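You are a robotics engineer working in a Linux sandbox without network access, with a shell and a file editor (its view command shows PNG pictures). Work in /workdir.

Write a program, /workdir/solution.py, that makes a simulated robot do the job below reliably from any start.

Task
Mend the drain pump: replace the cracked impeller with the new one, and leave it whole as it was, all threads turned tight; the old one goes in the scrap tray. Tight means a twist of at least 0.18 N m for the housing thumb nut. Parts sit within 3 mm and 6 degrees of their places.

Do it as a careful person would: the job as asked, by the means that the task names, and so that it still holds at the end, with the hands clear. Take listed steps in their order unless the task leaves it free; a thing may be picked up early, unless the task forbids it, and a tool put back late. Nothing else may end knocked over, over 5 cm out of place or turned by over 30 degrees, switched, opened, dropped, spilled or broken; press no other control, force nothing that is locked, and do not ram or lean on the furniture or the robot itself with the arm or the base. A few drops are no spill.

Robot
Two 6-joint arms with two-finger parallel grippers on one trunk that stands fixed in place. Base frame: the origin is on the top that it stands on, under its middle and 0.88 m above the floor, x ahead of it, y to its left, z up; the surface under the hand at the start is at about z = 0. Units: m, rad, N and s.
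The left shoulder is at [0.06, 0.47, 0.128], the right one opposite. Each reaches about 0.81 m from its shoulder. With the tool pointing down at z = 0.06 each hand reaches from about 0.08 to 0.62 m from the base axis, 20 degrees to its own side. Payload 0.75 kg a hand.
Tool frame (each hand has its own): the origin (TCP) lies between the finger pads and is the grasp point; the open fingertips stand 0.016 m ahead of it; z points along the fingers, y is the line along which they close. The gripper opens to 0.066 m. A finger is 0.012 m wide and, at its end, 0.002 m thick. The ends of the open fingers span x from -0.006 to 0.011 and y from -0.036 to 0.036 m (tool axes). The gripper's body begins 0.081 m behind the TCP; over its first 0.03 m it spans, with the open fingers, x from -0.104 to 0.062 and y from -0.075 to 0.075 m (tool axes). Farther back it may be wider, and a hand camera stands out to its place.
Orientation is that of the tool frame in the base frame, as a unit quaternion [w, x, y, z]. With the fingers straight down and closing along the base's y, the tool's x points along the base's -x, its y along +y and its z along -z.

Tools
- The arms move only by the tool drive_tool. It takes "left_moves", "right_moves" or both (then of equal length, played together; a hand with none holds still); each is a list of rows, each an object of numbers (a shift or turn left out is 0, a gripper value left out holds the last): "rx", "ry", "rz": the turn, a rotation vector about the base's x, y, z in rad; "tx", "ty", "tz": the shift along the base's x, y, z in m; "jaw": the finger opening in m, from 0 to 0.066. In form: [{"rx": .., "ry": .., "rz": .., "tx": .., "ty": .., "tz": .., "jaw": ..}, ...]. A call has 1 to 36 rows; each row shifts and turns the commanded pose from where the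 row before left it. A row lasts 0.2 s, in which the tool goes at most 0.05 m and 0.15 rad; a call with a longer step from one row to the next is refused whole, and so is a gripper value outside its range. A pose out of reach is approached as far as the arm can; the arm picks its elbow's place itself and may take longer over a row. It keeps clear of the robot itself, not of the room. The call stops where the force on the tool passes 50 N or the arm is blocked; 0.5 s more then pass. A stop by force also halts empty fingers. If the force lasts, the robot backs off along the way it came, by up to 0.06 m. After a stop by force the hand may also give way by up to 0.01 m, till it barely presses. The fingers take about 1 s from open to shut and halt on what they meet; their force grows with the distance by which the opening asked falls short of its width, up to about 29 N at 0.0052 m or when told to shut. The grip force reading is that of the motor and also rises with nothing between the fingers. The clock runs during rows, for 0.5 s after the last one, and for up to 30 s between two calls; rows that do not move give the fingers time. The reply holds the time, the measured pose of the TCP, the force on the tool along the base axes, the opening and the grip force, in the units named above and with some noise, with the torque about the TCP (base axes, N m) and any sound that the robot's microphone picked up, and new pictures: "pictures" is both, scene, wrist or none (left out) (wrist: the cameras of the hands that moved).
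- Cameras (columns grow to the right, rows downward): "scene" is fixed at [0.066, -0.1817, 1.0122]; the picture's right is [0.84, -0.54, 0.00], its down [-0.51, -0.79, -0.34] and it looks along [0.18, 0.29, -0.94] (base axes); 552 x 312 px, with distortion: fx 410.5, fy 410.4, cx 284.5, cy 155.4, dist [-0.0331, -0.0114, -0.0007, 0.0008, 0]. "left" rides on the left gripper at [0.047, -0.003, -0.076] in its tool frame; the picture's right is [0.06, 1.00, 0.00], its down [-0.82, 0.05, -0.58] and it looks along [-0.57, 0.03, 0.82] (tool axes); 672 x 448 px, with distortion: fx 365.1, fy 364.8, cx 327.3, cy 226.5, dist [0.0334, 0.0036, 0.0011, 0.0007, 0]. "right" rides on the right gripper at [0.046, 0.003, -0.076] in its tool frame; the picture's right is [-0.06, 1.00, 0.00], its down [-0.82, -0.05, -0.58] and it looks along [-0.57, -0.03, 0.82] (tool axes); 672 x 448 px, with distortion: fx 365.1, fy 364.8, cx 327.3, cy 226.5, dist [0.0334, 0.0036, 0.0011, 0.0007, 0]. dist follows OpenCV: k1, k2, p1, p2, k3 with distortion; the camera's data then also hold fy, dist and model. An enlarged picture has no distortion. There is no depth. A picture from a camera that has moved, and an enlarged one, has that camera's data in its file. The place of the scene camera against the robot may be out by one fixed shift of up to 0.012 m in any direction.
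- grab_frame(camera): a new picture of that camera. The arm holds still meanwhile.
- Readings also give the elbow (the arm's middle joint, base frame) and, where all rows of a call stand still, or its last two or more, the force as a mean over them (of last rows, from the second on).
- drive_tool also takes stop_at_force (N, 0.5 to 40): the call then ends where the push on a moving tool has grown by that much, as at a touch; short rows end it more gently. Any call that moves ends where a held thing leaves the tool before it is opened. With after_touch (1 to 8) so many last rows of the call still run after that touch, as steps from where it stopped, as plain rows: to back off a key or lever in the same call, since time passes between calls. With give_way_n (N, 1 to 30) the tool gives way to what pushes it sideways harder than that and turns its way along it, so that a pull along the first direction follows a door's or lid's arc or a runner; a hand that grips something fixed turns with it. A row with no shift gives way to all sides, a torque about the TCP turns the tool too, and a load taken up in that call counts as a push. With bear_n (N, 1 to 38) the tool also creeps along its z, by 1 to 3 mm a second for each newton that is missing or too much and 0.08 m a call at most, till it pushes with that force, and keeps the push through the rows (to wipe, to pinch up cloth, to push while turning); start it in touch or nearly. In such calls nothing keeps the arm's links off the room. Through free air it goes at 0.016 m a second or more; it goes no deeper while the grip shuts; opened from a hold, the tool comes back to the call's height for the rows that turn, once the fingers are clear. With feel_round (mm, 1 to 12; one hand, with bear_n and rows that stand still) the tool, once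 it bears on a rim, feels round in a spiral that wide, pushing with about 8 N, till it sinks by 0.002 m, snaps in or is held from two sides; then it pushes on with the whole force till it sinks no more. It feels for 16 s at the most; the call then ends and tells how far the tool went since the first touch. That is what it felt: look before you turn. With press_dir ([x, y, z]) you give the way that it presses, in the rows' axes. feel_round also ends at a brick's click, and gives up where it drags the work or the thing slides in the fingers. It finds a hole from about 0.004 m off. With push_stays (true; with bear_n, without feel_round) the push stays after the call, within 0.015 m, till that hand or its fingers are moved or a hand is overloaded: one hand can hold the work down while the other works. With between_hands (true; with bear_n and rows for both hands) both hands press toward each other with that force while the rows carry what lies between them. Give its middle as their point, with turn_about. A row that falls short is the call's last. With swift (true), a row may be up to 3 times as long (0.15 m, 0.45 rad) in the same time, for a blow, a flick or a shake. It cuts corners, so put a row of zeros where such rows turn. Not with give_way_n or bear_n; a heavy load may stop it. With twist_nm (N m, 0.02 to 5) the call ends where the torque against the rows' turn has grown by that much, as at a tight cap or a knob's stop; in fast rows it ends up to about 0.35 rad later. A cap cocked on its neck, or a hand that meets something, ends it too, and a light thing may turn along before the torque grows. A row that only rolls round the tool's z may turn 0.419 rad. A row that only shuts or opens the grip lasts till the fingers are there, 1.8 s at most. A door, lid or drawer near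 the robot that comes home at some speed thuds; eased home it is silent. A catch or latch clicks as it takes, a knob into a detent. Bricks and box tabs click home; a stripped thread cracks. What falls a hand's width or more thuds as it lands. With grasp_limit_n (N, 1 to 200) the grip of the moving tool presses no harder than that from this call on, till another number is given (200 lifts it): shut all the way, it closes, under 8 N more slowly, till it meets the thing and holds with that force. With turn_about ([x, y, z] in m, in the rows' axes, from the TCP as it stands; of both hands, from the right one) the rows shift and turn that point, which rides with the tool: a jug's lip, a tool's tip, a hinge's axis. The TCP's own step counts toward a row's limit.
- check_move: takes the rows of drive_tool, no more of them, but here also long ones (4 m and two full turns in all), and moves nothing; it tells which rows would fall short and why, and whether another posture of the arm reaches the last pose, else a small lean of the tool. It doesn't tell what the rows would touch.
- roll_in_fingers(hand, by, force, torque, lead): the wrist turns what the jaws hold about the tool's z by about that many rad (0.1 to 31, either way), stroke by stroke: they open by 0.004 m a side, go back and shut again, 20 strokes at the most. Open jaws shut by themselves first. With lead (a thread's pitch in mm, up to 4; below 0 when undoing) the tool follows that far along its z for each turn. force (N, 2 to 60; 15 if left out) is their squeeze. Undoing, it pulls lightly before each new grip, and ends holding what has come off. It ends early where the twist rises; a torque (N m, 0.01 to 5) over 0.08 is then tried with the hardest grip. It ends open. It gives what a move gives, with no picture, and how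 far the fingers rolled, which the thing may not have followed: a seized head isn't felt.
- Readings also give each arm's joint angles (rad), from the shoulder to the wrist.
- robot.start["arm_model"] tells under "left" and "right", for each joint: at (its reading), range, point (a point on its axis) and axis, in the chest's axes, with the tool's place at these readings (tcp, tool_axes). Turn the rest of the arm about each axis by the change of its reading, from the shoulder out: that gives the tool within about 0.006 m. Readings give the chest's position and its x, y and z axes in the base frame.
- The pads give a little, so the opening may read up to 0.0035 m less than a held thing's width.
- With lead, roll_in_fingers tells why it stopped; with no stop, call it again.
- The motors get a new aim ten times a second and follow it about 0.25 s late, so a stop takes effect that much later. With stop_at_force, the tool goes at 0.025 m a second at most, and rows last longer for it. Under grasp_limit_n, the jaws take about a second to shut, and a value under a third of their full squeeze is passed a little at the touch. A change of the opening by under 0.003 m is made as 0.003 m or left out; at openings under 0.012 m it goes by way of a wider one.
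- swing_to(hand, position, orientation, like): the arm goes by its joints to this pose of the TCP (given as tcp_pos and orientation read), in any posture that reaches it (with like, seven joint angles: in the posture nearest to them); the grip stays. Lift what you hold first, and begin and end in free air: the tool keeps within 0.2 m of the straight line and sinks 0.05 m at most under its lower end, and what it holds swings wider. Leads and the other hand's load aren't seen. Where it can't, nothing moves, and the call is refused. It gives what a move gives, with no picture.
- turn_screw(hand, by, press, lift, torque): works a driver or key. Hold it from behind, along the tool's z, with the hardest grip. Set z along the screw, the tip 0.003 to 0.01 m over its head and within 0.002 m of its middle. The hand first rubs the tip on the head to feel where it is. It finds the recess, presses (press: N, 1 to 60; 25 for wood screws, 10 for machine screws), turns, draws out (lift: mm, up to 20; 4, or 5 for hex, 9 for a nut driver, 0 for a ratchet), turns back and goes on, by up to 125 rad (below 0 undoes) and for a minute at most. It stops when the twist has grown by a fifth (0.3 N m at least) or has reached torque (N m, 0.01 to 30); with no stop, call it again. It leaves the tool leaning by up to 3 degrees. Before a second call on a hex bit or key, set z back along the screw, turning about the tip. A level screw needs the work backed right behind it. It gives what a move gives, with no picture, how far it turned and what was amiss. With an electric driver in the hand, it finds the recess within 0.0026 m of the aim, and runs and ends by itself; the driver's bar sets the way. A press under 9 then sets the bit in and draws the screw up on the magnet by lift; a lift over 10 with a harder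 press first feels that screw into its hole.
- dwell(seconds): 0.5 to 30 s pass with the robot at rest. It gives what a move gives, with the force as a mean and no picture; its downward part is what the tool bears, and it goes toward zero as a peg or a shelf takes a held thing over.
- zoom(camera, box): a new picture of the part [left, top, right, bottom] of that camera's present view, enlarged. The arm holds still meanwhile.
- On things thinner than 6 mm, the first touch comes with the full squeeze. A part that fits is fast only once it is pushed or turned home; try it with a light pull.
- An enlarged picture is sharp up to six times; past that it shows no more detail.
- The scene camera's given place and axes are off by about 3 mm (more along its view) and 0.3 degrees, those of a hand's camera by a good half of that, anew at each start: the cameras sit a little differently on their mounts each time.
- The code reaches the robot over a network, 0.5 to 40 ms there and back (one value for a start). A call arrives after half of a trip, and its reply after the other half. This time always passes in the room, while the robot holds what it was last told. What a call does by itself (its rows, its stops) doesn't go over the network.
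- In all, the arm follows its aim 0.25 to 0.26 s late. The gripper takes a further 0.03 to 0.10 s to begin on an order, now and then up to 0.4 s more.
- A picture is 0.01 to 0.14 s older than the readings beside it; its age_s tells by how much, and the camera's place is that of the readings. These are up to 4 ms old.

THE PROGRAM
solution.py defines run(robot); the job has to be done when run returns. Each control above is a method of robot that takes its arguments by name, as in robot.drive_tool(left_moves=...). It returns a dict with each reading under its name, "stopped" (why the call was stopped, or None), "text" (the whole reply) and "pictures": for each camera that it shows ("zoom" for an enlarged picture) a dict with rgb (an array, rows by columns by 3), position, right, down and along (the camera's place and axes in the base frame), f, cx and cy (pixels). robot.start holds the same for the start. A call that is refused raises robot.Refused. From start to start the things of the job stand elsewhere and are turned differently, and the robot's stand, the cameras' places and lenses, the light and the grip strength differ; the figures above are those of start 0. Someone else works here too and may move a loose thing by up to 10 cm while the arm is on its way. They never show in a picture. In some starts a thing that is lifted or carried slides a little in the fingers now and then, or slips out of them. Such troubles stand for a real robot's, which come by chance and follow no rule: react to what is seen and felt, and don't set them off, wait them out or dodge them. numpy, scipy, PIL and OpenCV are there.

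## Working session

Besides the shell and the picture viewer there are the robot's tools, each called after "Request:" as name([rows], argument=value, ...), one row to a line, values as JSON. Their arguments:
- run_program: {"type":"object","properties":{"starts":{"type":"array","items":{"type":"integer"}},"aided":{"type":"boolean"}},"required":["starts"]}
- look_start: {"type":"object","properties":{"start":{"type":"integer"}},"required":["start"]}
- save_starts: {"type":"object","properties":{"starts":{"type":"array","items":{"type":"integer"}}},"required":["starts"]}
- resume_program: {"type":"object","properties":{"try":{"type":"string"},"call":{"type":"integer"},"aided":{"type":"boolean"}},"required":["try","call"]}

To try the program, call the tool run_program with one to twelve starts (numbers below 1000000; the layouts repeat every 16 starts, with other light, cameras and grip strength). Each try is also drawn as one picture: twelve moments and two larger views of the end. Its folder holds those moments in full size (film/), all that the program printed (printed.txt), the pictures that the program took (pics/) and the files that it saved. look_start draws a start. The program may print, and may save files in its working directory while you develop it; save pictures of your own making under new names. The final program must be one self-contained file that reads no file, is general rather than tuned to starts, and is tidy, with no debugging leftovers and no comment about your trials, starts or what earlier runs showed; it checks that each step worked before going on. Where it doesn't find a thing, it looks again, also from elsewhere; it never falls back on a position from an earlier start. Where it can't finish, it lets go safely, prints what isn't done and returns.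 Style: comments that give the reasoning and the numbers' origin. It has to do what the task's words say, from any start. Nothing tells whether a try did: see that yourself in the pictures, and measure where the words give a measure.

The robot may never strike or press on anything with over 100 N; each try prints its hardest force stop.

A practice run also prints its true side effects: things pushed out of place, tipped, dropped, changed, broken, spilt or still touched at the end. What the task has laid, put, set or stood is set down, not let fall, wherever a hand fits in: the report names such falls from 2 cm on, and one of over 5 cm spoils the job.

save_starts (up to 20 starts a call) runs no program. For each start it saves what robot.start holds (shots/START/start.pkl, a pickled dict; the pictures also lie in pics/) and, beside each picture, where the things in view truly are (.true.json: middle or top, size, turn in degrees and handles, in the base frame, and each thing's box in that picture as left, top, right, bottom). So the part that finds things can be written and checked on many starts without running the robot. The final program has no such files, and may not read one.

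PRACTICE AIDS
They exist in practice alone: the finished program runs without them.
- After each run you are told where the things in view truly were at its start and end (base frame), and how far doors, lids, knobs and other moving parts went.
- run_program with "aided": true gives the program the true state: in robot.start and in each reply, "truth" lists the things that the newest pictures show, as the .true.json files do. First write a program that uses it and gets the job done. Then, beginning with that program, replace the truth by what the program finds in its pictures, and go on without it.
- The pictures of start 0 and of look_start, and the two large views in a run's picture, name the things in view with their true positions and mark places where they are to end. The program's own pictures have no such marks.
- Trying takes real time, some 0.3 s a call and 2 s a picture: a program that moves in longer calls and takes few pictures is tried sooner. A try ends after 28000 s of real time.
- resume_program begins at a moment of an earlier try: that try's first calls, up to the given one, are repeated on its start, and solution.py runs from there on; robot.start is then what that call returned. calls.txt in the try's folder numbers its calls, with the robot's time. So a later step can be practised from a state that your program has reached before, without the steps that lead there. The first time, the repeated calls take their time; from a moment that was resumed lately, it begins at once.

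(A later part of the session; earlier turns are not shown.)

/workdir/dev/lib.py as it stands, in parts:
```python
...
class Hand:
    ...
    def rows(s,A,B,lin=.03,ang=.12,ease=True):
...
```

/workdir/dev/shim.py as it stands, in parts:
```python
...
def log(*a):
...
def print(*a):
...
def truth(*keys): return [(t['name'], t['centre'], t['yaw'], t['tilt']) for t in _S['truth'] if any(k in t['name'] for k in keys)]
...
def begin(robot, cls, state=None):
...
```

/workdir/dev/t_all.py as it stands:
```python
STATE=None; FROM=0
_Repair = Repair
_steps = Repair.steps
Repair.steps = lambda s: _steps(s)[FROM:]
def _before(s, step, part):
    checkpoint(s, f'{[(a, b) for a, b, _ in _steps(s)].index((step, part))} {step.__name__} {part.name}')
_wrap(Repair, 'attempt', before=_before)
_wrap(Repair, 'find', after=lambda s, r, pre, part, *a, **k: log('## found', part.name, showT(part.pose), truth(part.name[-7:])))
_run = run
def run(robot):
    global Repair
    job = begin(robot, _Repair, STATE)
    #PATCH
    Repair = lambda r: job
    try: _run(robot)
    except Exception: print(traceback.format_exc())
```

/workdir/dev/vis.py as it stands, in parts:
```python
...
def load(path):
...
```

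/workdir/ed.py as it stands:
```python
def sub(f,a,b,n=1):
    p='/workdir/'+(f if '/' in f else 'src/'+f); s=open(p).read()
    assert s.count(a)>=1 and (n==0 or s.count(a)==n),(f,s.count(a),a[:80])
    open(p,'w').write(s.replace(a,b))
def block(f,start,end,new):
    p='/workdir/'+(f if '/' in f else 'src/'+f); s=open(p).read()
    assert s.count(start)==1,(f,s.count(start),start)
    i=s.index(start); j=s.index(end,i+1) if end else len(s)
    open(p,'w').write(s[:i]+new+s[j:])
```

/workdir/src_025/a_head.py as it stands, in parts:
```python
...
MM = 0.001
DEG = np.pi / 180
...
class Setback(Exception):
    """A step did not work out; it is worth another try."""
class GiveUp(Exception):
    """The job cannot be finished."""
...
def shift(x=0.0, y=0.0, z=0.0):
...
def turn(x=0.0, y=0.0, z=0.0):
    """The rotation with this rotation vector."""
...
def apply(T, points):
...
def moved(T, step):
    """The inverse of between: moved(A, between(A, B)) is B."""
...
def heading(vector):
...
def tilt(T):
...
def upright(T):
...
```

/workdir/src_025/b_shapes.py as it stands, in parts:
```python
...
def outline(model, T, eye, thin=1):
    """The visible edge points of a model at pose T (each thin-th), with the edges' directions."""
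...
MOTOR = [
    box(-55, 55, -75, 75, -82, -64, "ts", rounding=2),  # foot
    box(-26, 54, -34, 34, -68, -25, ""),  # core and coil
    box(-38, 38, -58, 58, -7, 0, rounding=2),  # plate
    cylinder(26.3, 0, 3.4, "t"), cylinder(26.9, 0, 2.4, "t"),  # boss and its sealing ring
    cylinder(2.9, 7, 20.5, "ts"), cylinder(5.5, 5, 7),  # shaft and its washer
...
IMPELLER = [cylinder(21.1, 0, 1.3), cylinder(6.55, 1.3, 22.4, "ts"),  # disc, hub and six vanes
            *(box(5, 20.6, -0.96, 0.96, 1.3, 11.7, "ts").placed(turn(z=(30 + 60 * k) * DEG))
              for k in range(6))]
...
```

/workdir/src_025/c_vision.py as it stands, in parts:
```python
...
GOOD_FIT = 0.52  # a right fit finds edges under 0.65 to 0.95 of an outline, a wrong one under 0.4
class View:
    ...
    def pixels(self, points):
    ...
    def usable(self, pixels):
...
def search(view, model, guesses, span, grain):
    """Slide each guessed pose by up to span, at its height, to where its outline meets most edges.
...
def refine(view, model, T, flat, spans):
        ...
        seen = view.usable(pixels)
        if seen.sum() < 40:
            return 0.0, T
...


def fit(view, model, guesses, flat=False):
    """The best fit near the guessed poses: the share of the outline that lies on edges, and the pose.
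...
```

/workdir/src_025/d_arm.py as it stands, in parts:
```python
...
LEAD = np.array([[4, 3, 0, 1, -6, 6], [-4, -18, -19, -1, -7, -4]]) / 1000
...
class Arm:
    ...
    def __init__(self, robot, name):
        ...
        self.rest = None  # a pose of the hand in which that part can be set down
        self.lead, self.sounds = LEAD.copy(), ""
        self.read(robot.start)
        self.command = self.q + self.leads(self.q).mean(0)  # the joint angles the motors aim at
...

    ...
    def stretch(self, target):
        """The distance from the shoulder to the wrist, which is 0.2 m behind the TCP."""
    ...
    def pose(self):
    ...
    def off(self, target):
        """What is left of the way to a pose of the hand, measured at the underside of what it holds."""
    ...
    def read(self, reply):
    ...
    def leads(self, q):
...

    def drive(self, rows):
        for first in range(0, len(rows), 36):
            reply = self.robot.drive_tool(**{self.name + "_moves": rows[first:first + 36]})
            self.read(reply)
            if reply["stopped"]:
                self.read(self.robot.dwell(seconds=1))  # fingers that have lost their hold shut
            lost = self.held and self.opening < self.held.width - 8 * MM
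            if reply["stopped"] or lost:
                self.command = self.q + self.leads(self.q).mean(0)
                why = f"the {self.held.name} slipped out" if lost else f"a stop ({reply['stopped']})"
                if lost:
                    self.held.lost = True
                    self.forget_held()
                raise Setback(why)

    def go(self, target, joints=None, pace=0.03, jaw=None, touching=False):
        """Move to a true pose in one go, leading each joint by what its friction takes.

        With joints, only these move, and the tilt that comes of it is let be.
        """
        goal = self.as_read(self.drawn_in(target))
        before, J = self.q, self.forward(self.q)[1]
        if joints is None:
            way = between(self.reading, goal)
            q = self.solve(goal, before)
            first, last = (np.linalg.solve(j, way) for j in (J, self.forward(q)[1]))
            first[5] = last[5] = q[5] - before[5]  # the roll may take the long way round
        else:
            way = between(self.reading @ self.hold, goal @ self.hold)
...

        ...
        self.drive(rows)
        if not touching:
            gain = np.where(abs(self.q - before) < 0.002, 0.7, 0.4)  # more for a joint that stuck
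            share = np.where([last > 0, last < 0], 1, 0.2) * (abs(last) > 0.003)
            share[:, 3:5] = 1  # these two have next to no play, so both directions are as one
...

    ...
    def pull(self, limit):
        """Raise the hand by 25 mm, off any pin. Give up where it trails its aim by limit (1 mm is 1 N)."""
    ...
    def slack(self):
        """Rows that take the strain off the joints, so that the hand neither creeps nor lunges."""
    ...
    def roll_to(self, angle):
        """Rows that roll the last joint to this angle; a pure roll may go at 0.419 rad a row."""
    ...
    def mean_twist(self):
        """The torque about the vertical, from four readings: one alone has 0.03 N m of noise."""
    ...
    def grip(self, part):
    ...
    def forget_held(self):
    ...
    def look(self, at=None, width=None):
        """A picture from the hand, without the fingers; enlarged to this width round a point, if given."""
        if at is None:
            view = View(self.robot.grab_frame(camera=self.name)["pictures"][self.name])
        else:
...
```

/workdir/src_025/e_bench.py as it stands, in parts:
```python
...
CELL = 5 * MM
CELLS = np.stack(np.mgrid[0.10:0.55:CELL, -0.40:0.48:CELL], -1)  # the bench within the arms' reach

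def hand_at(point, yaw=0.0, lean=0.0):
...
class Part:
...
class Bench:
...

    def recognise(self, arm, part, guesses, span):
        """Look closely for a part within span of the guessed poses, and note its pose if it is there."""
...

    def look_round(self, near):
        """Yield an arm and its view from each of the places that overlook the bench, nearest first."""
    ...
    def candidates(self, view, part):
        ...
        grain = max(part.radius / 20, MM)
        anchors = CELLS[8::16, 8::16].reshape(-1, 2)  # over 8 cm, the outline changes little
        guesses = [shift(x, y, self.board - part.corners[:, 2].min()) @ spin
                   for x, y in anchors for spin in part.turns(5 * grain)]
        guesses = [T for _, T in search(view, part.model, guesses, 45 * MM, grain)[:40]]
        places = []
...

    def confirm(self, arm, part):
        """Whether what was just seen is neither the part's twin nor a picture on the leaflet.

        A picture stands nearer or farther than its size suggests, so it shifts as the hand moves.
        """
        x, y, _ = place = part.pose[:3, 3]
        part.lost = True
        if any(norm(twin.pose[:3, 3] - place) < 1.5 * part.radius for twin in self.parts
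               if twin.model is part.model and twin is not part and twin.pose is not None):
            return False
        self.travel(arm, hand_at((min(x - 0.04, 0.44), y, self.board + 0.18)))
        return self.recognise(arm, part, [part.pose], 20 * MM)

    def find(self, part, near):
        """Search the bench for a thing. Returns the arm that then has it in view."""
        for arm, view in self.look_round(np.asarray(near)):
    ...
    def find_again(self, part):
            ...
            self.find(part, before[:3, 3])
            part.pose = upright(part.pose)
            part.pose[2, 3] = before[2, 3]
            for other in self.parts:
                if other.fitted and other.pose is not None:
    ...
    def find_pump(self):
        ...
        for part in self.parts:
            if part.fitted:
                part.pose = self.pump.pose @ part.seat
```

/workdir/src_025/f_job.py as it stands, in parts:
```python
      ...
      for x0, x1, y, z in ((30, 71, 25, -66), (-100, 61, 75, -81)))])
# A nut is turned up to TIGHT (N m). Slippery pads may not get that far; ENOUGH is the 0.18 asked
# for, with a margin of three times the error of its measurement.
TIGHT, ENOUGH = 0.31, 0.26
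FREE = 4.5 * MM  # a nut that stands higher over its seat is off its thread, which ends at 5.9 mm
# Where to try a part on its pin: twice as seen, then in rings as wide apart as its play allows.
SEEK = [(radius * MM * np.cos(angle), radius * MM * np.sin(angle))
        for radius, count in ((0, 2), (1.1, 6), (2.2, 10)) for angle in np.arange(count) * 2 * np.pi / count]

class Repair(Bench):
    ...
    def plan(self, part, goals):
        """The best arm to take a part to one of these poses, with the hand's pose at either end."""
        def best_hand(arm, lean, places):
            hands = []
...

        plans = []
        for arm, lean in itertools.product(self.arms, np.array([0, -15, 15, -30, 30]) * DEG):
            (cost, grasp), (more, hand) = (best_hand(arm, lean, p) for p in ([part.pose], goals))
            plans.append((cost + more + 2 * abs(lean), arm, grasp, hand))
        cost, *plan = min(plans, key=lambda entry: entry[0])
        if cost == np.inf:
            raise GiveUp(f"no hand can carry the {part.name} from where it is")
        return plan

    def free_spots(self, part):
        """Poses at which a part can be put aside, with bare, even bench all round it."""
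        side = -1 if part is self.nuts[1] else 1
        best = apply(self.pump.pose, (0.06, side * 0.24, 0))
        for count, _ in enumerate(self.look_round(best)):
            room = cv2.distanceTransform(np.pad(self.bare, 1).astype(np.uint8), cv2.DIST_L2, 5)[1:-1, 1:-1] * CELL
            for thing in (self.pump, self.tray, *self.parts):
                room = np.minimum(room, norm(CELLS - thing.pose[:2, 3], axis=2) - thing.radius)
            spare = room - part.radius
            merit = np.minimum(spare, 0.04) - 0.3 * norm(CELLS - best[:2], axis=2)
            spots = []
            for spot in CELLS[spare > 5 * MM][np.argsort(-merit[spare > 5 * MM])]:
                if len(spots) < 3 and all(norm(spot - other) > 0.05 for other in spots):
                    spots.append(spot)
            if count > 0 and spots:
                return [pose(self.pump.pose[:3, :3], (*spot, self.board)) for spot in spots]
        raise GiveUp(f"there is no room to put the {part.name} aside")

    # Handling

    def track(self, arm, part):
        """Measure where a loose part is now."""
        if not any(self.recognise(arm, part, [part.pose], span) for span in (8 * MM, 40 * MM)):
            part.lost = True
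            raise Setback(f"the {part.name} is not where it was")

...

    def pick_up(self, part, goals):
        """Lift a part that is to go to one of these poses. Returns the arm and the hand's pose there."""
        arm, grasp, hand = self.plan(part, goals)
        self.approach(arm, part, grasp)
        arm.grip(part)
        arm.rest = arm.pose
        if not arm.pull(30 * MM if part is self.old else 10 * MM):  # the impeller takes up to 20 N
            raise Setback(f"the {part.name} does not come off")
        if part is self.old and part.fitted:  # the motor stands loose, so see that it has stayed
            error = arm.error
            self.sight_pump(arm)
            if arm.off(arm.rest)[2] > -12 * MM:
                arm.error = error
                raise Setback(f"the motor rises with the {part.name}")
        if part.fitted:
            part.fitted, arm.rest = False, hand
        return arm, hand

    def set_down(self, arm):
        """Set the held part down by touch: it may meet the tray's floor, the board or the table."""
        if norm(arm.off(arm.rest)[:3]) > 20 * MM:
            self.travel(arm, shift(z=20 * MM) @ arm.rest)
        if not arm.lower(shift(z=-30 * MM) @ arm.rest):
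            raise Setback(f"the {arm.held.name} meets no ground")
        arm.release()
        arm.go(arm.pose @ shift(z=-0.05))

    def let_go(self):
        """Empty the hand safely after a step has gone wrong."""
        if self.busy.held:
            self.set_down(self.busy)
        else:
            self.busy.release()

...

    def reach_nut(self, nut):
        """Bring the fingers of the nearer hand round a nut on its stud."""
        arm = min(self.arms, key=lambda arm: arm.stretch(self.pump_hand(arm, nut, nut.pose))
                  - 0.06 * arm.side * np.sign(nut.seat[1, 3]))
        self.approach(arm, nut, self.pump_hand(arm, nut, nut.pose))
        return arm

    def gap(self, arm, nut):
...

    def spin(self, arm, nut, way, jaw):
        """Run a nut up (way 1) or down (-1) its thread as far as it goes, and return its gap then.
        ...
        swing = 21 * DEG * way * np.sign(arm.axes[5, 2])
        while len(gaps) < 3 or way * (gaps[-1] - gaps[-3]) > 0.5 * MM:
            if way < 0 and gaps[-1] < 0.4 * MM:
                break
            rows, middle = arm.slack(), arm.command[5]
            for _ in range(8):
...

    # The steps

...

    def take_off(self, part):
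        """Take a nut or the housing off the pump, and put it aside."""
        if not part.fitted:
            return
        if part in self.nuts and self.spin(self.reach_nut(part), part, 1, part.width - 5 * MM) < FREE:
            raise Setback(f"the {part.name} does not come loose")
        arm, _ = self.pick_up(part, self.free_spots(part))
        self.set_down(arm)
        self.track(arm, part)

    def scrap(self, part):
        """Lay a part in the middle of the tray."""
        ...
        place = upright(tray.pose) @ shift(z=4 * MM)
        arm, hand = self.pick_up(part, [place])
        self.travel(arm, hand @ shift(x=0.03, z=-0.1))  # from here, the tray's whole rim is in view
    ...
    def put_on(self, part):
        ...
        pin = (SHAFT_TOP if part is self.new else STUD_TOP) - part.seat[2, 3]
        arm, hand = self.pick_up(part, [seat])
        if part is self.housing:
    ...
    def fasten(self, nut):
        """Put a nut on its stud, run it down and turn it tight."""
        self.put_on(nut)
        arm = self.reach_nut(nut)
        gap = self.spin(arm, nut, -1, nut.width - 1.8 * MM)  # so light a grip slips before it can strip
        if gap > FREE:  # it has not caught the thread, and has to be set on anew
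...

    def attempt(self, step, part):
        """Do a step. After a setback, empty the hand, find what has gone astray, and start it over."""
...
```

View /tmp/m.png

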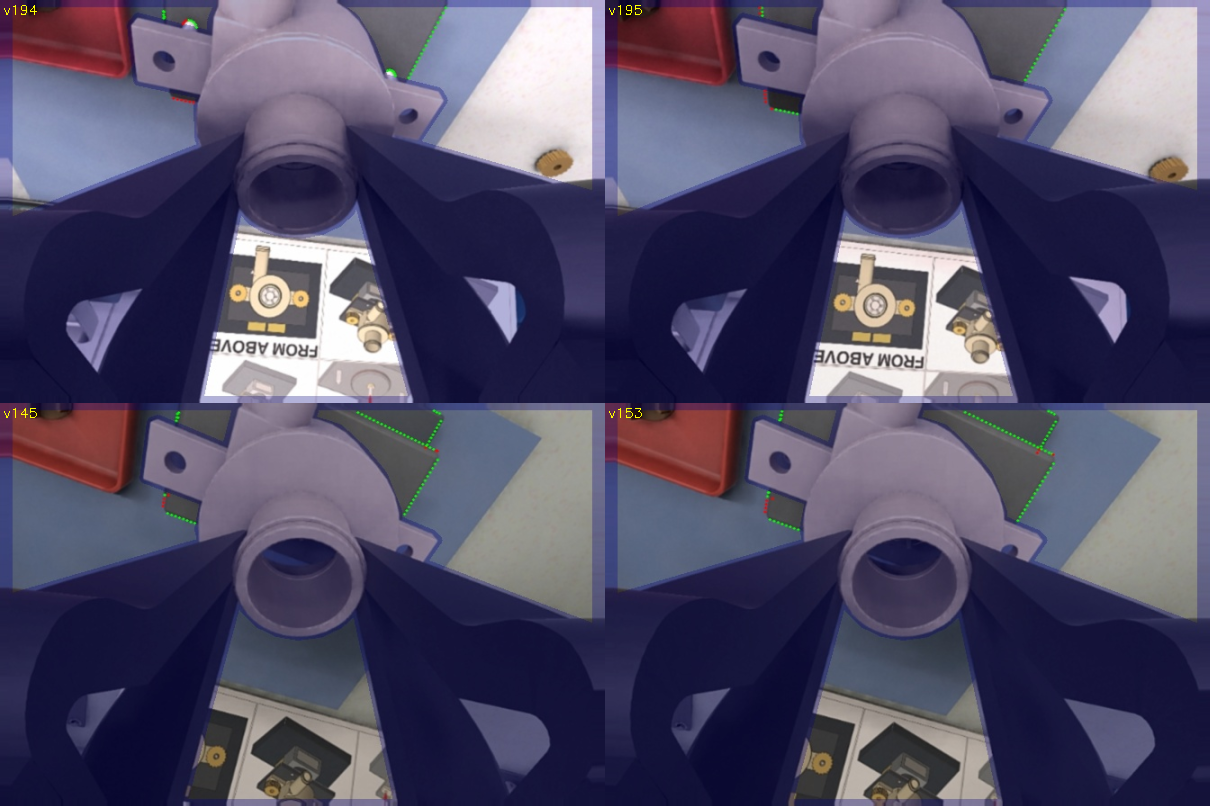

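```bash
cd /workdir && cat > /tmp/e1.py <<'E'
import sys; sys.path.insert(0,'/workdir')
from ed import *
# ---- arm: settle
block('d_arm.py','    def drive(self, rows):','    def go(self','''    def drive(self, rows):
        self.still = False
        for first in range(0, len(rows), 36):
            reply = self.robot.drive_tool(**{self.name + "_moves": rows[first:first + 36]})
            self.read(reply)
            if reply["stopped"]:
                self.command = self.q + self.leads(self.q).mean(0)
                self.settle()  # fingers that have lost their hold shut meanwhile
                raise Setback(f"a stop ({reply['stopped']})")
            self.check_hold()

    def settle(self):
        """Wait until hand and fingers stand still: a joint can creep on by 2 mm after a move."""
        for _ in range(8):
            if not self.still:
                before = np.r_[self.reading[:3, 3], self.opening / 2]
                self.read(self.robot.dwell(seconds=0.5))
                self.still = abs(np.r_[self.reading[:3, 3], self.opening / 2] - before).max() < 0.35 * MM
        self.check_hold()

    def check_hold(self):
        part = self.held
        if part and self.opening < part.width - 8 * MM:
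            part.lost = True
            self.forget_held()
            raise Setback(f"the {part.name} slipped out")

''')
sub('d_arm.py','''        self.lead, self.sounds = LEAD.copy(), ""
''','''        self.lead, self.sounds, self.still = LEAD.copy(), "", True
''')
sub('d_arm.py','''        if not touching:
            gain''','''        if not touching:
            self.settle()
            gain''')
sub('d_arm.py','''round a point, if given."""
''','''round a point, if given."""
        self.settle()
''')
# ---- vision
sub('c_vision.py','if seen.sum() < 40:','if seen.sum() < 7 * len(free):')
# ---- bench
block('e_bench.py','    def recognise(self','    def look_round','''    def recognise(self, arm, part, guesses, span, either_way=False):
        """Look closely for a part within span of the guessed poses, and note its pose if it is there.

        The pump and the housing fit nearly as well end for end; either_way compares the two fits.
        """
        view = arm.look(part.middle(guesses[0]), 3 * (part.radius + span))
        grain = part.radius / 25
        guesses = [T @ spin for T in guesses for spin in part.turns(3 * grain)
                   if abs(heading(spin[:, 0])) < 31 * DEG]
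        guesses = [T for _, T in search(view, part.model, guesses, span, grain)[:6]]
        score, T = fit(view, part.model, guesses) if guesses else (0, None)
        if score < GOOD_FIT or abs((T - guesses[0])[2, 3]) > 0.04:  # or a likeness of another size
            return False
        if view.usable(view.pixels(outline(part.model, T, view.T[:3, 3])[0])).mean() < 0.35:
            return False  # a sliver of outline fits almost anywhere
        if either_way:
            rival, turned = fit(view, part.model, [T @ turn(z=np.pi)])
            T = turned if rival > score else T
        part.pose, part.lost = T, False
        return True

''')
sub('e_bench.py','''        anchors = CELLS[8::16, 8::16].reshape(-1, 2)  # over 8 cm, the outline changes little
        guesses = [shift(x, y, self.board - part.corners[:, 2].min()) @ spin
                   for x, y in anchors for spin in part.turns(5 * grain)]
''','''        anchors = [shift(x, y, self.board - part.corners[:, 2].min())
                   for x, y in CELLS[8::16, 8::16].reshape(-1, 2)]  # over 8 cm, the outline changes little
        if part.lost and part in self.parts:  # it may have fallen on the motor's plate
            anchors += [self.pump.pose @ shift(y=y) for y in (-0.03, 0.03)]
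        guesses = [T @ spin for T in anchors for spin in part.turns(5 * grain)]
''')
block('e_bench.py','    def confirm(self','    def find(self','''    def confirm(self, arm, part):
        """Whether what was just seen is neither a like thing that is known, nor a picture on the leaflet.

        A picture stands nearer or farther than its size suggests, so it shifts as the hand moves.
        """
        x, y, _ = place = part.pose[:3, 3]
        part.lost = True
        alike = [self.pump] if part is self.tray else [
            twin for twin in self.parts if twin.model is part.model and twin is not part]
        if any(norm((other.pose[:3, 3] - place)[:2]) < 1.3 * part.radius for other in alike):
            return False
        self.travel(arm, hand_at((min(x - 0.04, 0.44), y, self.board + 0.18)))
        return self.recognise(arm, part, [part.pose], 20 * MM, either_way=part.period > np.pi)

''')
sub('e_bench.py','''            part.pose = upright(part.pose)
            part.pose[2, 3] = before[2, 3]
''','''            # The bare motor looks the same end for end, so take the lesser of the two turns.
            yaw = wrapped(heading(part.pose[:, 0]) - heading(before[:, 0]), np.pi)
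            part.pose = moved(before, np.r_[(part.pose - before)[:2, 3], 0, 0, 0, yaw])
''')
# ---- job
sub('f_job.py','''        """The best arm to take a part to one of these poses, with the hand's pose at either end."""
''','''        """The best arm to take a part to one of these poses and the hand's pose at either end, or None."""
''')
block('f_job.py','        plans = []\n','    # Handling','''        plans = []
        dislike = 30 if part is self.housing else 2  # a leaning hand hardly sees past the housing
        for arm, lean in itertools.product(self.arms, np.array([0, -15, 15, -30, 30]) * DEG):
            (cost, grasp), (more, hand) = (best_hand(arm, lean, p) for p in ([part.pose], goals))
            plans.append((cost + more + dislike * abs(lean), arm, grasp, hand))
        cost, *plan = min(plans, key=lambda entry: entry[0])
        return plan if cost < np.inf else None

    def nearer_arm(self, part):
        """The arm that works better at a part's seat. For a nut, the one on its side is favoured."""
        return min(self.arms, key=lambda arm: arm.stretch(self.pump_hand(arm, part, self.pump.pose @ part.seat))
                   - 0.06 * arm.side * np.sign(part.seat[1, 3]))

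    def free_spots(self, part, near):
        """Poses near a point at which a part can be put down, with bare, even bench all round it."""
        rotation = self.pump.pose[:3, :3]
        corners = 20 + (part.corners @ rotation.T / CELL).round().astype(np.int32)[:, [1, 0]]
        footprint = cv2.fillConvexPoly(np.zeros((41, 41), np.uint8), cv2.convexHull(corners), 1)
        distance = norm(CELLS - near[:2], axis=2)
        for count, _ in enumerate(self.look_round(near)):
            room = cv2.distanceTransform(np.pad(self.bare, 1).astype(np.uint8), cv2.DIST_L2, 5)[1:-1, 1:-1] * CELL
            for thing in (self.pump, self.tray, *self.parts):
                room = np.minimum(room, norm(CELLS - thing.pose[:2, 3], axis=2) - thing.radius - 0.02)
            spare = cv2.erode(room, footprint)
            good = (spare > 5 * MM) & (distance < 0.15 + 0.02 * count)
            spots = []
            for spot in CELLS[good][np.argsort((0.3 * distance - np.minimum(spare, 0.04))[good])]:
                if len(spots) < 3 and all(norm(spot - other) > 0.05 for other in spots):
                    spots.append(spot)
            if count > 0 and spots:
                return [pose(rotation, (*spot, self.board)) for spot in spots]
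        raise GiveUp(f"there is no room to put the {part.name} aside")

''')
block('f_job.py','    def pick_up(self','    def set_down','''    def pick_up(self, part, goals):
        """Lift a part that is to go to one of these poses. Returns the arm and the hand's pose there."""
        plan = self.plan(part, goals)
        if not plan:
            raise GiveUp(f"no hand can carry the {part.name} from where it is")
        arm, grasp, hand = plan
        self.approach(arm, part, grasp)
        arm.grip(part)
        arm.rest = arm.pose
        if not arm.pull(30 * MM if part.model is IMPELLER else 10 * MM):  # an impeller takes up to 20 N
            raise Setback(f"the {part.name} does not come off")
        if part is self.old and part.fitted:  # the motor stands loose, so see that it has stayed
            error = arm.error
            self.sight_pump(arm)
            if arm.off(arm.rest)[2] > -12 * MM:
                arm.error = error
                raise Setback(f"the motor rises with the {part.name}")
        if part.fitted:
            part.fitted, arm.rest = False, hand
        return arm, hand

    def fetch(self, part, goal):
        """Pick up a part for its goal. If it has strayed to the far side, bring it between the arms first."""
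        if not part.fitted and not self.plan(part, [goal]):
            self.put_aside(part, np.array([0.33, 0.0]))
        return self.pick_up(part, [goal])

    def put_aside(self, part, near):
        arm, arm.rest = self.pick_up(part, self.free_spots(part, near))
        self.set_down(arm)
        self.track(arm, part)

''')
block('f_job.py','    def reach_nut(self','    def gap','''    def reach_nut(self, nut):
        """Bring the fingers of the nearer hand round a nut on its stud."""
        arm = self.nearer_arm(nut)
        self.approach(arm, nut, self.pump_hand(arm, nut, nut.pose))
        return arm

''')
sub('f_job.py','''        while len(gaps) < 3 or way * (gaps[-1] - gaps[-3]) > 0.5 * MM:
            if way < 0 and gaps[-1] < 0.4 * MM:
                break
''','''        while len(gaps) < 3 or np.ptp(gaps[-3:]) > 0.6 * MM:
            if way < 0 and gaps[-1] < 0.4 * MM or len(gaps) > 16:
                break
''')
block('f_job.py','    def take_off(self','    def scrap','''    def take_off(self, part):
        """Take a nut or the housing off the pump, and put it aside."""
        if part.fitted and part in self.nuts and self.spin(self.reach_nut(part), part, 1, FIRM) < FREE:
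            raise Setback(f"the {part.name} does not come loose")
        # The nuts go beside the pump, which leaves the larger room farther out for the housing.
        ahead = 0.15 if part is self.housing else 0.0
        self.put_aside(part, self.pump.pose[:2, 3] + (ahead, 0.26 * self.nearer_arm(part).side))

''')
sub('f_job.py','arm, hand = self.pick_up(part, [place])','arm, hand = self.fetch(part, place)')
sub('f_job.py','''        if part.fitted:
            return
        seat, is_nut''','''        part.fitted = False  # even if it has fallen on its pin, it is fitted anew
        seat, is_nut''')
sub('f_job.py','arm, hand = self.pick_up(part, [seat])','arm, hand = self.fetch(part, seat)')
sub('f_job.py','''        self.put_on(nut)
        arm = self.reach''','''        if not nut.fitted:
            self.put_on(nut)
        arm = self.reach''')
sub('f_job.py','FREE = 4.5','FIRM = 15 * MM\nFREE = 4.5')
E
python3 /tmp/e1.py && cat > dev/t_tq.py <<'E'
def probe(job, arm, nut, angles, jaw, label):
    way, middle = -np.sign(arm.axes[5, 2]) * DEG, arm.command[5]
    s = np.sign(angles[1] - angles[0])
    arm.drive(arm.roll_to(middle + (angles[0] - 4 * s) * way) + [{}] + arm.roll_to(middle + angles[0] * way) + [{}])
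    idle = arm.mean_twist()
    arm.drive([{"jaw": jaw}]); r = arm.robot.dwell(seconds=0.5)
    out = []
    for k, a in enumerate(angles[1:]):
        arm.drive(arm.roll_to(middle + a * way)); out.append(f'{100*(arm.twist - idle):.0f}')
        if k % 3 == 2:
            arm.robot.grab_frame(camera=arm.name); out.append(str([t[2] for t in truth('nut') if t[1][1] > job.pump.pose[1, 3]]))
    print(label, 'idle %.2f' % idle, 'grasp', r[arm.name + '_grasp_force'], r[arm.name + '_gripper_width'], ' '.join(out))
    arm.drive(arm.slack() + [{"jaw": nut.width + 8 * MM}] + arm.roll_to(middle))
def run(robot):
    job = begin(robot, Repair)
    try:
        job.find_pump()
        nut = job.nuts[0]; arm = job.reach_nut(nut); job.gap(arm, nut); print(truth('nut'))
        probe(job, arm, nut, list(np.arange(16, 6, -1)) + [3, 0, -4, -8, -12, -16], 15 * MM, 'undo first')
        job.gap(arm, nut)
        probe(job, arm, nut, [-16, -10, -4, 2], 19 * MM, 'back part')
        probe(job, arm, nut, list(np.arange(-16, 21, 2)), 22.2 * MM, 'tighten light')
        probe(job, arm, nut, list(np.arange(16, 6, -1)) + [3, 0, -4], 15 * MM, 'undo')
        job.gap(arm, nut)
        probe(job, arm, nut, list(np.arange(-16, 21, 2)), 15 * MM, 'tighten firm')
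        probe(job, arm, nut, list(np.arange(16, 6, -1)) + [3, 0, -4], 15 * MM, 'undo')
        for jaw in (23, 24, 25):
            probe(job, arm, nut, list(np.arange(-16, 21, 4)), jaw * MM, f'tighten {jaw}')
        probe(job, arm, nut, list(np.arange(16, 6, -1)) + [3, 0, -4], 15 * MM, 'undo')
    except Exception: print(traceback.format_exc())
E
python3 build.py dev/t_tq.py
```

```text
1463 lines
```

Request:
run_program(starts=[21,28], aided=true)

```text
start 21: the program ran to its end; ended at 237 s after 288 calls; force stops 0; side effects: none; picture: runs/026_start21/film.png
truly, at the start (base frame, m): pump housing middle [0.255, 0.011, 0.118], turned -92.0 degrees; new impeller middle [0.414, 0.139, 0.016], turned 135.0 degrees; housing thumb nut middle [0.277, 0.057, 0.101], turned -92.0 degrees; housing thumb nut middle [0.274, -0.037, 0.101], turned -92.0 degrees; cracked impeller middle [0.275, 0.01, 0.105], turned -92.0 degrees; drainer scrap top [0.285, -0.15, 0.009], turned -92.0 degrees; scrap tray middle [0.285, -0.15, 0.017], turned -92.0 degrees; drain pump motor middle [0.275, 0.01, 0.057], turned -92.0 degrees; drain pump work board middle [0.359, -0.032, -0.001], turned -92.0 degrees; drain pump leaflet middle [0.638, 0.122, 0.125], turned -93.0 degrees; counter zero key middle [0.524, -0.246, 0.026], slid to -0.0 (shut 0.0, open 0.003); token counter switch middle [0.516, -0.281, 0.022], turned to -0.0 degrees (shut 0.0, open 40.0); token counter weighing pan middle [0.603, -0.23, 0.078], slid to 0.0 (shut -0.002, open 0.024); folded tea towel middle [0.565, -0.309, 0.541], turned -91.0 degrees
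truly, at the end (base frame, m): pump housing middle [0.255, 0.011, 0.118], turned -92.0 degrees; housing thumb nut middle [0.276, 0.057, 0.101], turned -65.0 degrees; housing thumb nut middle [0.274, -0.037, 0.101], turned -92.0 degrees; drainer scrap top [0.285, -0.15, 0.009], turned -92.0 degrees; drain pump motor middle [0.275, 0.01, 0.057], turned -92.0 degrees; drain pump work board middle [0.359, -0.033, -0.001], turned -92.0 degrees; scrap tray middle [0.285, -0.15, 0.017], turned -92.0 degrees; wash card middle [0.251, -0.579, -0.007], turned -177.0 degrees; print key middle [0.525, -0.528, 0.091], slid to -0.0 (shut 0.0, open 0.003); wash card middle [0.382, -0.573, -0.007], turned -100.0 degrees; token counter switch middle [0.516, -0.281, 0.022], turned to -0.0 degrees (shut 0.0, open 40.0); counter zero key middle [0.524, -0.246, 0.026], slid to -0.0 (shut 0.0, open 0.003); drain pump leaflet middle [0.638, 0.122, 0.125], turned -93.0 degrees; ticket printer lid middle [0.6, -0.53, 0.094], turned to -0.0 degrees (shut 0.0, open 100.0); token counter weighing pan middle [0.603, -0.23, 0.078], slid to 0.0 (shut -0.002, open 0.024); ticket roll middle [0.601, -0.53, 0.056], turned 88.0 degrees
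truly, parts that move: counter zero key slides from 0 (shut) to 3 (open) mm: -0 at the start, -0 to -0 on the way, -0 at the end; token counter switch turns from 0 (shut) to 40 (open) degrees: -0 at the start, -0 to -0 on the way, -0 at the end; token counter weighing pan slides from -2 (shut) to 24 (open) mm: 0 at the start, 0 to 0 on the way, 0 at the end; ticket printer lid turns from 0 (shut) to 100 (open) degrees: -0 at the start, -0 to -0 on the way, -0 at the end; sealer time dial turns from 0 (shut) to 180 (open) degrees: 60 at the start, 60 to 60 on the way, 60 at the end; print key slides from 0 (shut) to 3 (open) mm: -0 at the start, -0 to -0 on the way, -0 at the end
[('housing thumb nut', [0.277, 0.057, 0.101], -92.0, 0), ('housing thumb nut', [0.274, -0.037, 0.101], -92.0, 0)]
undo first idle -0.09 grasp 26.3 0.0235 -20 -16 -19 [-91.0] -18 -17 -15 [-88.0] -14 -13 -9 [-85.0] -7 -1 -1 [-74.0] -3 0 0 [-61.0]
back part idle 0.06 grasp 18.6 0.0235 6 3 7 [-78.0]
tighten light idle 0.08 grasp 11.4 0.0246 8 16 16 [-84.0] 14 12 9 [-84.0] 2 6 2 [-84.0] 11 9 11 [-84.0] 10 6 18 [-85.0] 10 11 8 [-86.0]
undo idle -0.08 grasp 26.7 0.0233 -14 -13 -13 [-83.0] -13 -11 -8 [-80.0] -8 -6 -5 [-77.0] -5 -2 -3 [-66.0]
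tighten firm idle 0.06 grasp 26.7 0.0237 -1 4 1 [-72.0] 4 8 6 [-78.0] 1 9 9 [-81.0] 13 12 16 [-85.0] 18 23 22 [-89.0] 28 31 27 [-93.0]
undo idle -0.08 grasp 28.6 0.0235 -22 -25 -22 [-91.0] -19 -20 -15 [-88.0] -15 -16 -13 [-85.0] -8 -8 -2 [-74.0]
tighten 23 idle 0.07 grasp 7.4 0.0248 1 6 5 [-74.0] 4 8 8 [-81.0] 14 4 10 [-85.0]
tighten 24 idle 0.06 grasp 2.6 0.0246 10 9 1 [-85.0] 3 8 3 [-85.0] 6 10 6 [-85.0]
tighten 25 idle 0.09 grasp 0.2 0.0248 3 3 -1 [-85.0] 2 -1 -2 [-85.0] 0 -2 -1 [-85.0]
undo idle -0.06 grasp 27.5 0.0233 -12 -14 -13 [-82.0] -13 -9 -10 [-79.0] -8 -9 -7 [-77.0] -9 -7 -6 [-66.0]

start 28: the program ran to its end; ended at 195 s after 221 calls; force stops 0; side effects: drainer nut0 is still touched; picture: runs/026_start28/film.png
truly, at the start (base frame, m): pump housing middle [0.248, 0.046, 0.118], turned -94.0 degrees; new impeller middle [0.444, 0.207, 0.004], turned 71.0 degrees; housing thumb nut middle [0.272, 0.091, 0.101], turned -94.0 degrees; housing thumb nut middle [0.265, -0.002, 0.101], turned -94.0 degrees; cracked impeller middle [0.268, 0.044, 0.106], turned -94.0 degrees; drainer scrap top [0.271, -0.116, 0.009], turned -94.0 degrees; drain pump motor middle [0.268, 0.044, 0.057], turned -94.0 degrees; scrap tray middle [0.271, -0.116, 0.017], turned -94.0 degrees; drain pump work board middle [0.35, -0.002, -0.001], turned -94.0 degrees; counter zero key middle [0.506, -0.222, 0.026], slid to -0.0 (shut 0.0, open 0.003); drain pump leaflet middle [0.634, 0.139, 0.126], turned -93.0 degrees; token counter switch middle [0.496, -0.256, 0.022], turned to -0.0 degrees (shut 0.0, open 40.0); token counter weighing pan middle [0.585, -0.21, 0.078], slid to 0.0 (shut -0.002, open 0.024); folded tea towel middle [0.545, -0.287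, 0.541], turned -93.0 degrees; folded tea towel middle [0.545, -0.286, 0.558], turned -96.0 degrees
truly, at the end (base frame, m): pump housing middle [0.248, 0.046, 0.118], turned -94.0 degrees; new impeller middle [0.444, 0.207, 0.004], turned 71.0 degrees; housing thumb nut middle [0.272, 0.091, 0.101], turned -94.0 degrees; housing thumb nut middle [0.265, -0.003, 0.101], turned -94.0 degrees; drainer scrap top [0.271, -0.116, 0.009], turned -94.0 degrees; drain pump motor middle [0.268, 0.044, 0.057], turned -94.0 degrees; drain pump work board middle [0.35, -0.002, -0.001], turned -94.0 degrees; scrap tray middle [0.271, -0.116, 0.017], turned -94.0 degrees; print key middle [0.496, -0.504, 0.091], slid to -0.0 (shut 0.0, open 0.003); wash card middle [0.22, -0.544, -0.006], turned -179.0 degrees; wash card middle [0.35, -0.543, -0.006], turned -102.0 degrees; token counter switch middle [0.496, -0.256, 0.022], turned to -0.0 degrees (shut 0.0, open 40.0); ticket printer lid middle [0.571, -0.509, 0.094], turned to -0.0 degrees (shut 0.0, open 100.0); counter zero key middle [0.506, -0.222, 0.026], slid to -0.0 (shut 0.0, open 0.003); drain pump leaflet middle [0.634, 0.139, 0.126], turned -93.0 degrees; ticket roll middle [0.571, -0.509, 0.056], turned 86.0 degrees
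truly, parts that move: counter zero key slides from 0 (shut) to 3 (open) mm: -0 at the start, -0 to -0 on the way, -0 at the end; token counter switch turns from 0 (shut) to 40 (open) degrees: -0 at the start, -0 to -0 on the way, -0 at the end; token counter weighing pan slides from -2 (shut) to 24 (open) mm: 0 at the start, 0 to 0 on the way, 0 at the end; ticket printer lid turns from 0 (shut) to 100 (open) degrees: -0 at the start, -0 to -0 on the way, -0 at the end; sealer time dial turns from 0 (shut) to 180 (open) degrees: 60 at the start, 60 to 60 on the way, 60 at the end; print key slides from 0 (shut) to 3 (open) mm: -0 at the start, -0 to -0 on the way, -0 at the end
[('housing thumb nut', [0.272, 0.091, 0.101], -94.0, 0), ('housing thumb nut', [0.265, -0.002, 0.101], -94.0, 0)]
undo first idle -0.07 grasp 27.9 0.0235 -21 -17 -17 [-92.0] -18 -18 -15 [-89.0] -11 -12 -11 [-85.0] -1 -4 -2 [-74.0] 1 -3 2 [-62.0]
back part idle 0.07 grasp 20.3 0.0238 2 2 12 [-80.0]
tighten light idle 0.09 grasp 12.8 0.0244 6 5 11 [-86.0] 13 17 19 [-91.0] 25 24 17 [-94.0] 24 23 13 [-94.0] 13 15 20 [-95.0] 26 29 30 [-96.0]
undo idle -0.07 grasp 28.1 0.0235 -22 -23 -22 [-94.0] -21 -20 -16 [-91.0] -19 -20 -11 [-88.0] -7 -7 -6 [-77.0]
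tighten firm idle 0.10 grasp 31.9 0.0241 1 0 7 [-83.0] 7 11 17 [-89.0] 18 21 21 [-95.0] 22 32 38 [-100.0] 40 48 47 [-106.0] 46 52 54 [-111.0]
undo idle -0.08 grasp 30.1 0.0241 -30 -51 -48 [-109.0] -42 -44 -38 [-106.0] -37 -42 -33 [-104.0] -30 -26 -21 [-92.0]
tighten 23 idle 0.04 grasp 6.9 0.0241 22 23 18 [-93.0] 20 18 24 [-93.0] 14 26 26 [-94.0]
Traceback (most recent call last):
  File "solution.py", line 1461, in run
    probe(job, arm, nut, list(np.arange(-16, 21, 4)), jaw * MM, f'tighten {jaw}')
    ~~~~~^^^^^^^^^^^^^^^^^^^^^^^^^^^^^^^^^^^^^^^^^^^^^^^^^^^^^^^^^^^^^^^^^^^^^^^^
  File "solution.py", line 1439, in probe
    arm.drive([{"jaw": jaw}]); r = arm.robot.dwell(seconds=0.5)
    ~~~~~~~~~^^^^^^^^^^^^^^^^
  File "solution.py", line 565, in drive
    raise Setback(f"a stop ({reply['stopped']})")
<run_path>.Setback: a stop (stopped in row 1 (left hand): the held thing left the tool; the commanded pose is now the measured one)
```

```bash
cd /workdir && cat > /tmp/e2.py <<'E'
import sys; sys.path.insert(0,'/workdir')
from ed import *
block('f_job.py','# A nut is turned up to TIGHT','# Where to try','''# A nut is turned up to TIGHT (N m). Slippery pads may not get that far; ENOUGH is the 0.18 asked
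# for, with a margin of more than twice the error of its measurement.
TIGHT, ENOUGH = 0.28, 0.235
FIRM, LIGHT = 15 * MM, 22.2 * MM  # openings that squeeze a nut with about 27 N and 12 N
FREE = 4.5 * MM  # a nut that stands higher over its seat is off its thread, which ends at 5.9 mm
NEAR = 2 * MM  # from here down a nut is turned by feel, as the gap seen can be out by 1 mm
''')
block('f_job.py','    def spin(self','    # The steps','''    def spin(self, arm, nut, way):
        """Run a nut up its thread to the end (way 1) or down to near its seat (-1). Returns its gap.

        The fingers can swing 21 degrees each way without touching the housing, so eight strokes
        make about 0.9 turns, or mm. Two such rounds without headway mark the end. Going down, the
        grip is light, so that it slips on a nut that jams.
        """
        gaps = [self.gap(arm, nut)]
        swing = 21 * DEG * way * np.sign(arm.axes[5, 2])
        while len(gaps) < 3 or np.ptp(gaps[-3:]) > 0.6 * MM:
            if way < 0 and gaps[-1] < NEAR or len(gaps) > 16:
                break
            rows, middle = arm.slack(), arm.command[5]
            for _ in range(8):
                rows += arm.roll_to(middle - swing) + [{"jaw": FIRM if way > 0 else LIGHT}]
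                rows += arm.roll_to(middle + swing) + [{}, {"jaw": nut.width + 8 * MM}]
            arm.drive(rows + arm.roll_to(middle))
            gaps.append(self.gap(arm, nut))
        return gaps[-1]

    def torque_stroke(self, arm, nut):
        """One firm stroke in steps, up to TIGHT at most. Returns the highest torque that the nut took.

        On its seat a nut takes 0.014 N m more with each degree, so the steps then get short. The
        torque read is the motor's, so what a step takes with open fingers is subtracted.
        """
        way, middle = -np.sign(arm.axes[5, 2]) * DEG, arm.command[5]
        angle, torques = -18, [0.0, 0.0]
        arm.drive(arm.roll_to(middle - 21 * way) + [{}] + arm.roll_to(middle + angle * way) + [{}])
        idle = abs(arm.mean_twist())
        arm.drive([{"jaw": FIRM}])
        while angle < 21 and np.mean(torques[-2:]) < TIGHT:
            angle = min(angle + (10 if angle > -18 and torques[-1] < 0.09 else 2), 21)
            arm.drive(arm.roll_to(middle + angle * way))
            torques.append(arm.twist - idle)  # read at once: it fades as the pads creep
        arm.drive([{"jaw": nut.width + 8 * MM}] + arm.roll_to(middle))
        return np.convolve(torques, [0.5, 0.5]).max()

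''')
sub('f_job.py','part, 1, FIRM) < FREE','part, 1) < FREE')
block('f_job.py','        gap = self.spin(arm, nut, -1','    def attempt','''        gap = self.spin(arm, nut, -1)
        if gap > FREE:  # it has not caught the thread, and has to be set on anew
            self.take_off(nut)
        if gap > NEAR:
            raise Setback(f"the {nut.name} does not run down its thread")
        torques = [0.0]
        while min(torques[-2:]) < ENOUGH:  # the second stroke confirms the first, with a new grip
            if len(torques) > 40:  # four turns
                raise Setback(f"the {nut.name} does not get tight")
            if len(torques) % 7 == 0:
                self.gap(arm, nut)
            torques.append(self.torque_stroke(arm, nut))
        print(f"The {nut.name} is down to {self.gap(arm, nut) / MM:.1f} mm and took {torques[-1]:.2f} N m.")

''')
E
python3 /tmp/e2.py && python3 go.py && cat > /tmp/sp.py <<'E'
exec(open('/workdir/dev/off.py').read())
class R: start=pickle.load(open('/workdir/shots/5/start.pkl','rb'))
job=Repair(R)
Repair.look_round=lambda s,near: iter(range(10))
ims=[]
for s in (10,16,17,19,20,21,22,27,28,29,30,31):
    L=open(f'/workdir/runs/025_start{s}/log.txt').read()
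    ld=lambda k: pickle.load(open(f'/workdir/runs/025_start{s}/state_%s.pkl'%re.findall(r'\[(\d+) \d+\] ## CHECKPOINT %d '%k,L)[0],'rb'))
    st=ld(1); st4=ld(4); job.bare=st4['job']['bare'].copy(); job.board=st['job']['board']
    for n in job.nuts: job.bare|=norm(CELLS-st4['parts'][n.name]['pose'][:2,3],axis=2)<0.045
    for p in job.parts+[job.pump,job.tray]: p.__dict__.update(st['parts'][p.name])
    if job.pump.pose[0,0]<0: job.pump.pose=job.pump.pose@turn(z=np.pi)
    for p in job.parts:
        if p.fitted: p.pose=job.pump.pose@p.seat
    out=[]
    for part in (*job.nuts,job.housing):
        t=time.time(); ahead = 0.15 if part is job.housing else 0.0
        spots=job.free_spots(part, job.pump.pose[:2, 3] + (ahead, 0.26 * job.nearer_arm(part).side))
        arm,g,h=job.plan(part,spots); part.pose=h@inv(g)@part.pose; part.fitted=False
        out.append(f'{arm.name} {(h[:2,3]*1e3).round()} lean {180-tilt(h)/DEG:.0f} {time.time()-t:.1f}s')
    print(s,out)
    b=job.bare; im=cv2.resize(b.astype(np.uint8)*200,None,fx=2.5,fy=2.5,interpolation=0); im=np.dstack([im]*3)
    for p in job.parts+[job.pump,job.tray]:
        for pr in (MOTOR if p is job.pump else p.model):
            c=(apply(p.pose,pr.hull)[:,:2]-CELLS[0,0])/CELL*2.5+1.5
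            cv2.polylines(im,[cv2.convexHull(c[:,::-1].astype(np.int32))],True,(0,0,255))
    im=im[::-1,::-1].copy(); cv2.putText(im,str(s),(3,14),0,0.5,(0,255,255)); ims.append(np.pad(im,((2,2),(2,2),(0,0)),constant_values=255))
cv2.imwrite('/tmp/m.png',np.vstack([np.hstack(ims[i:i+3]) for i in range(0,12,3)]))
E
python3 /tmp/sp.py
```

```text
1453 lines
10 ['left [197. 308.] lean 0 0.4s', 'right [ 237. -283.] lean 0 0.5s', 'left [378. 361.] lean 0 0.1s']
16 ['left [278. 354.] lean 0 0.4s', 'right [ 161. -227.] lean 0 0.5s', 'left [413. 391.] lean 0 0.1s']
17 ['left [268. 343.] lean 0 0.4s', 'right [ 242. -243.] lean 0 0.5s', 'left [423. 371.] lean 0 0.1s']
19 ['left [293. 354.] lean 0 0.4s', 'right [ 232. -233.] lean 0 0.5s', 'left [413. 376.] lean 0 0.1s']
20 ['left [192. 303.] lean 0 0.4s', 'right [ 264. -226.] lean 15 0.5s', 'left [368. 401.] lean 0 0.1s']
21 ['left [328. 328.] lean 0 0.4s', 'right [ 222. -288.] lean 0 0.5s', 'left [468. 311.] lean 0 0.1s']
22 ['left [222. 298.] lean 0 0.4s', 'right [ 212. -268.] lean 0 0.5s', 'left [388. 371.] lean 0 0.1s']
27 ['left [253. 359.] lean 0 0.4s', 'right [ 202. -253.] lean 0 0.5s', 'left [393. 371.] lean 0 0.1s']
28 ['left [227. 268.] lean 0 0.4s', 'right [ 237. -268.] lean 0 0.5s', 'left [453. 346.] lean 0 0.1s']
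29 ['left [227. 248.] lean 0 0.4s', 'right [ 242. -278.] lean 0 0.5s', 'left [453. 326.] lean 0 0.1s']
30 ['left [202. 253.] lean 0 0.4s', 'right [ 232. -283.] lean 0 0.4s', 'left [398. 336.] lean 0 0.1s']
31 ['left [258. 394.] lean 0 0.4s', 'left [343. 420.] lean 0 0.5s', 'left [433. 376.] lean 0 0.1s']
```

View /tmp/m.png

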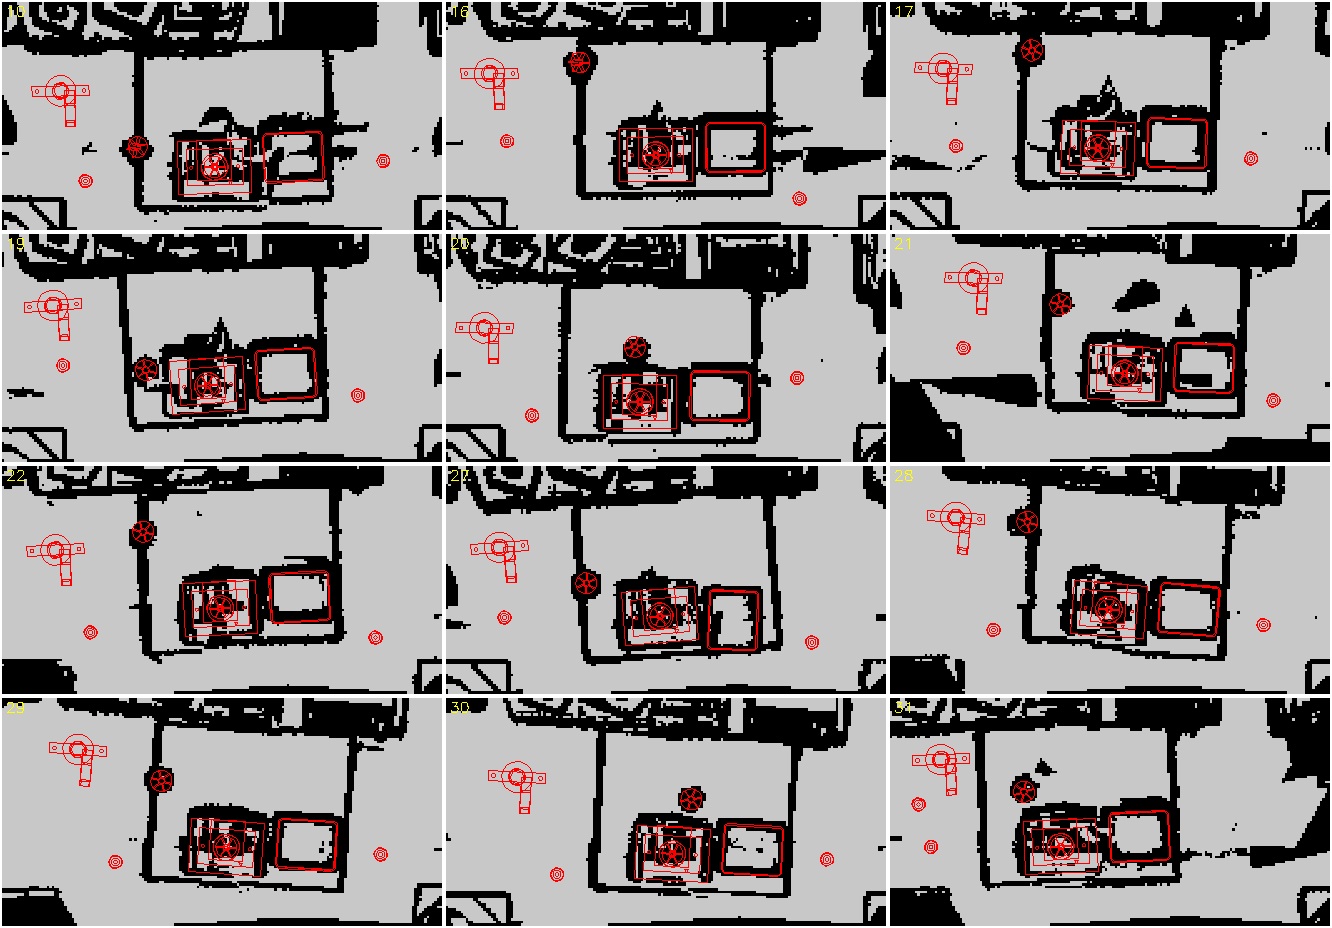

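```bash
cd /workdir && cat > /tmp/e3.py <<'E'
import sys; sys.path.insert(0,'/workdir')
from ed import *
sub('e_bench.py','-0.40:0.48:CELL','-0.44:0.52:CELL')
sub('f_job.py','''        distance = norm(CELLS - near[:2], axis=2)
''','''        # 0.1 m inside the border, a part is still within sight and reach after it has been moved.
        distance = np.pad(norm(CELLS - near, axis=2)[20:-20, 20:-20], 20, constant_values=np.inf)
''')
E
python3 /tmp/e3.py; sed -i "s/job.bare=st4\['job'\]\['bare'\].copy()/job.bare=np.pad(st4['job']['bare'],((0,0),(8,8)))/" /tmp/sp.py; python3 /tmp/sp.py; python3 go.py
```

```text
1454 lines
Traceback (most recent call last):
  File "/tmp/sp.py", line 10, in <module>
    for n in job.nuts: job.bare|=norm(CELLS-st4['parts'][n.name]['pose'][:2,3],axis=2)<0.045
                       ^^^^^^^^^^^^^^^^^^^^^^^^^^^^^^^^^^^^^^^^^^^^^^^^^^^^^^^^^^^^^^^^^^^^^
ValueError: operands could not be broadcast together with shapes (91,192) (91,176) (91,192) 
```

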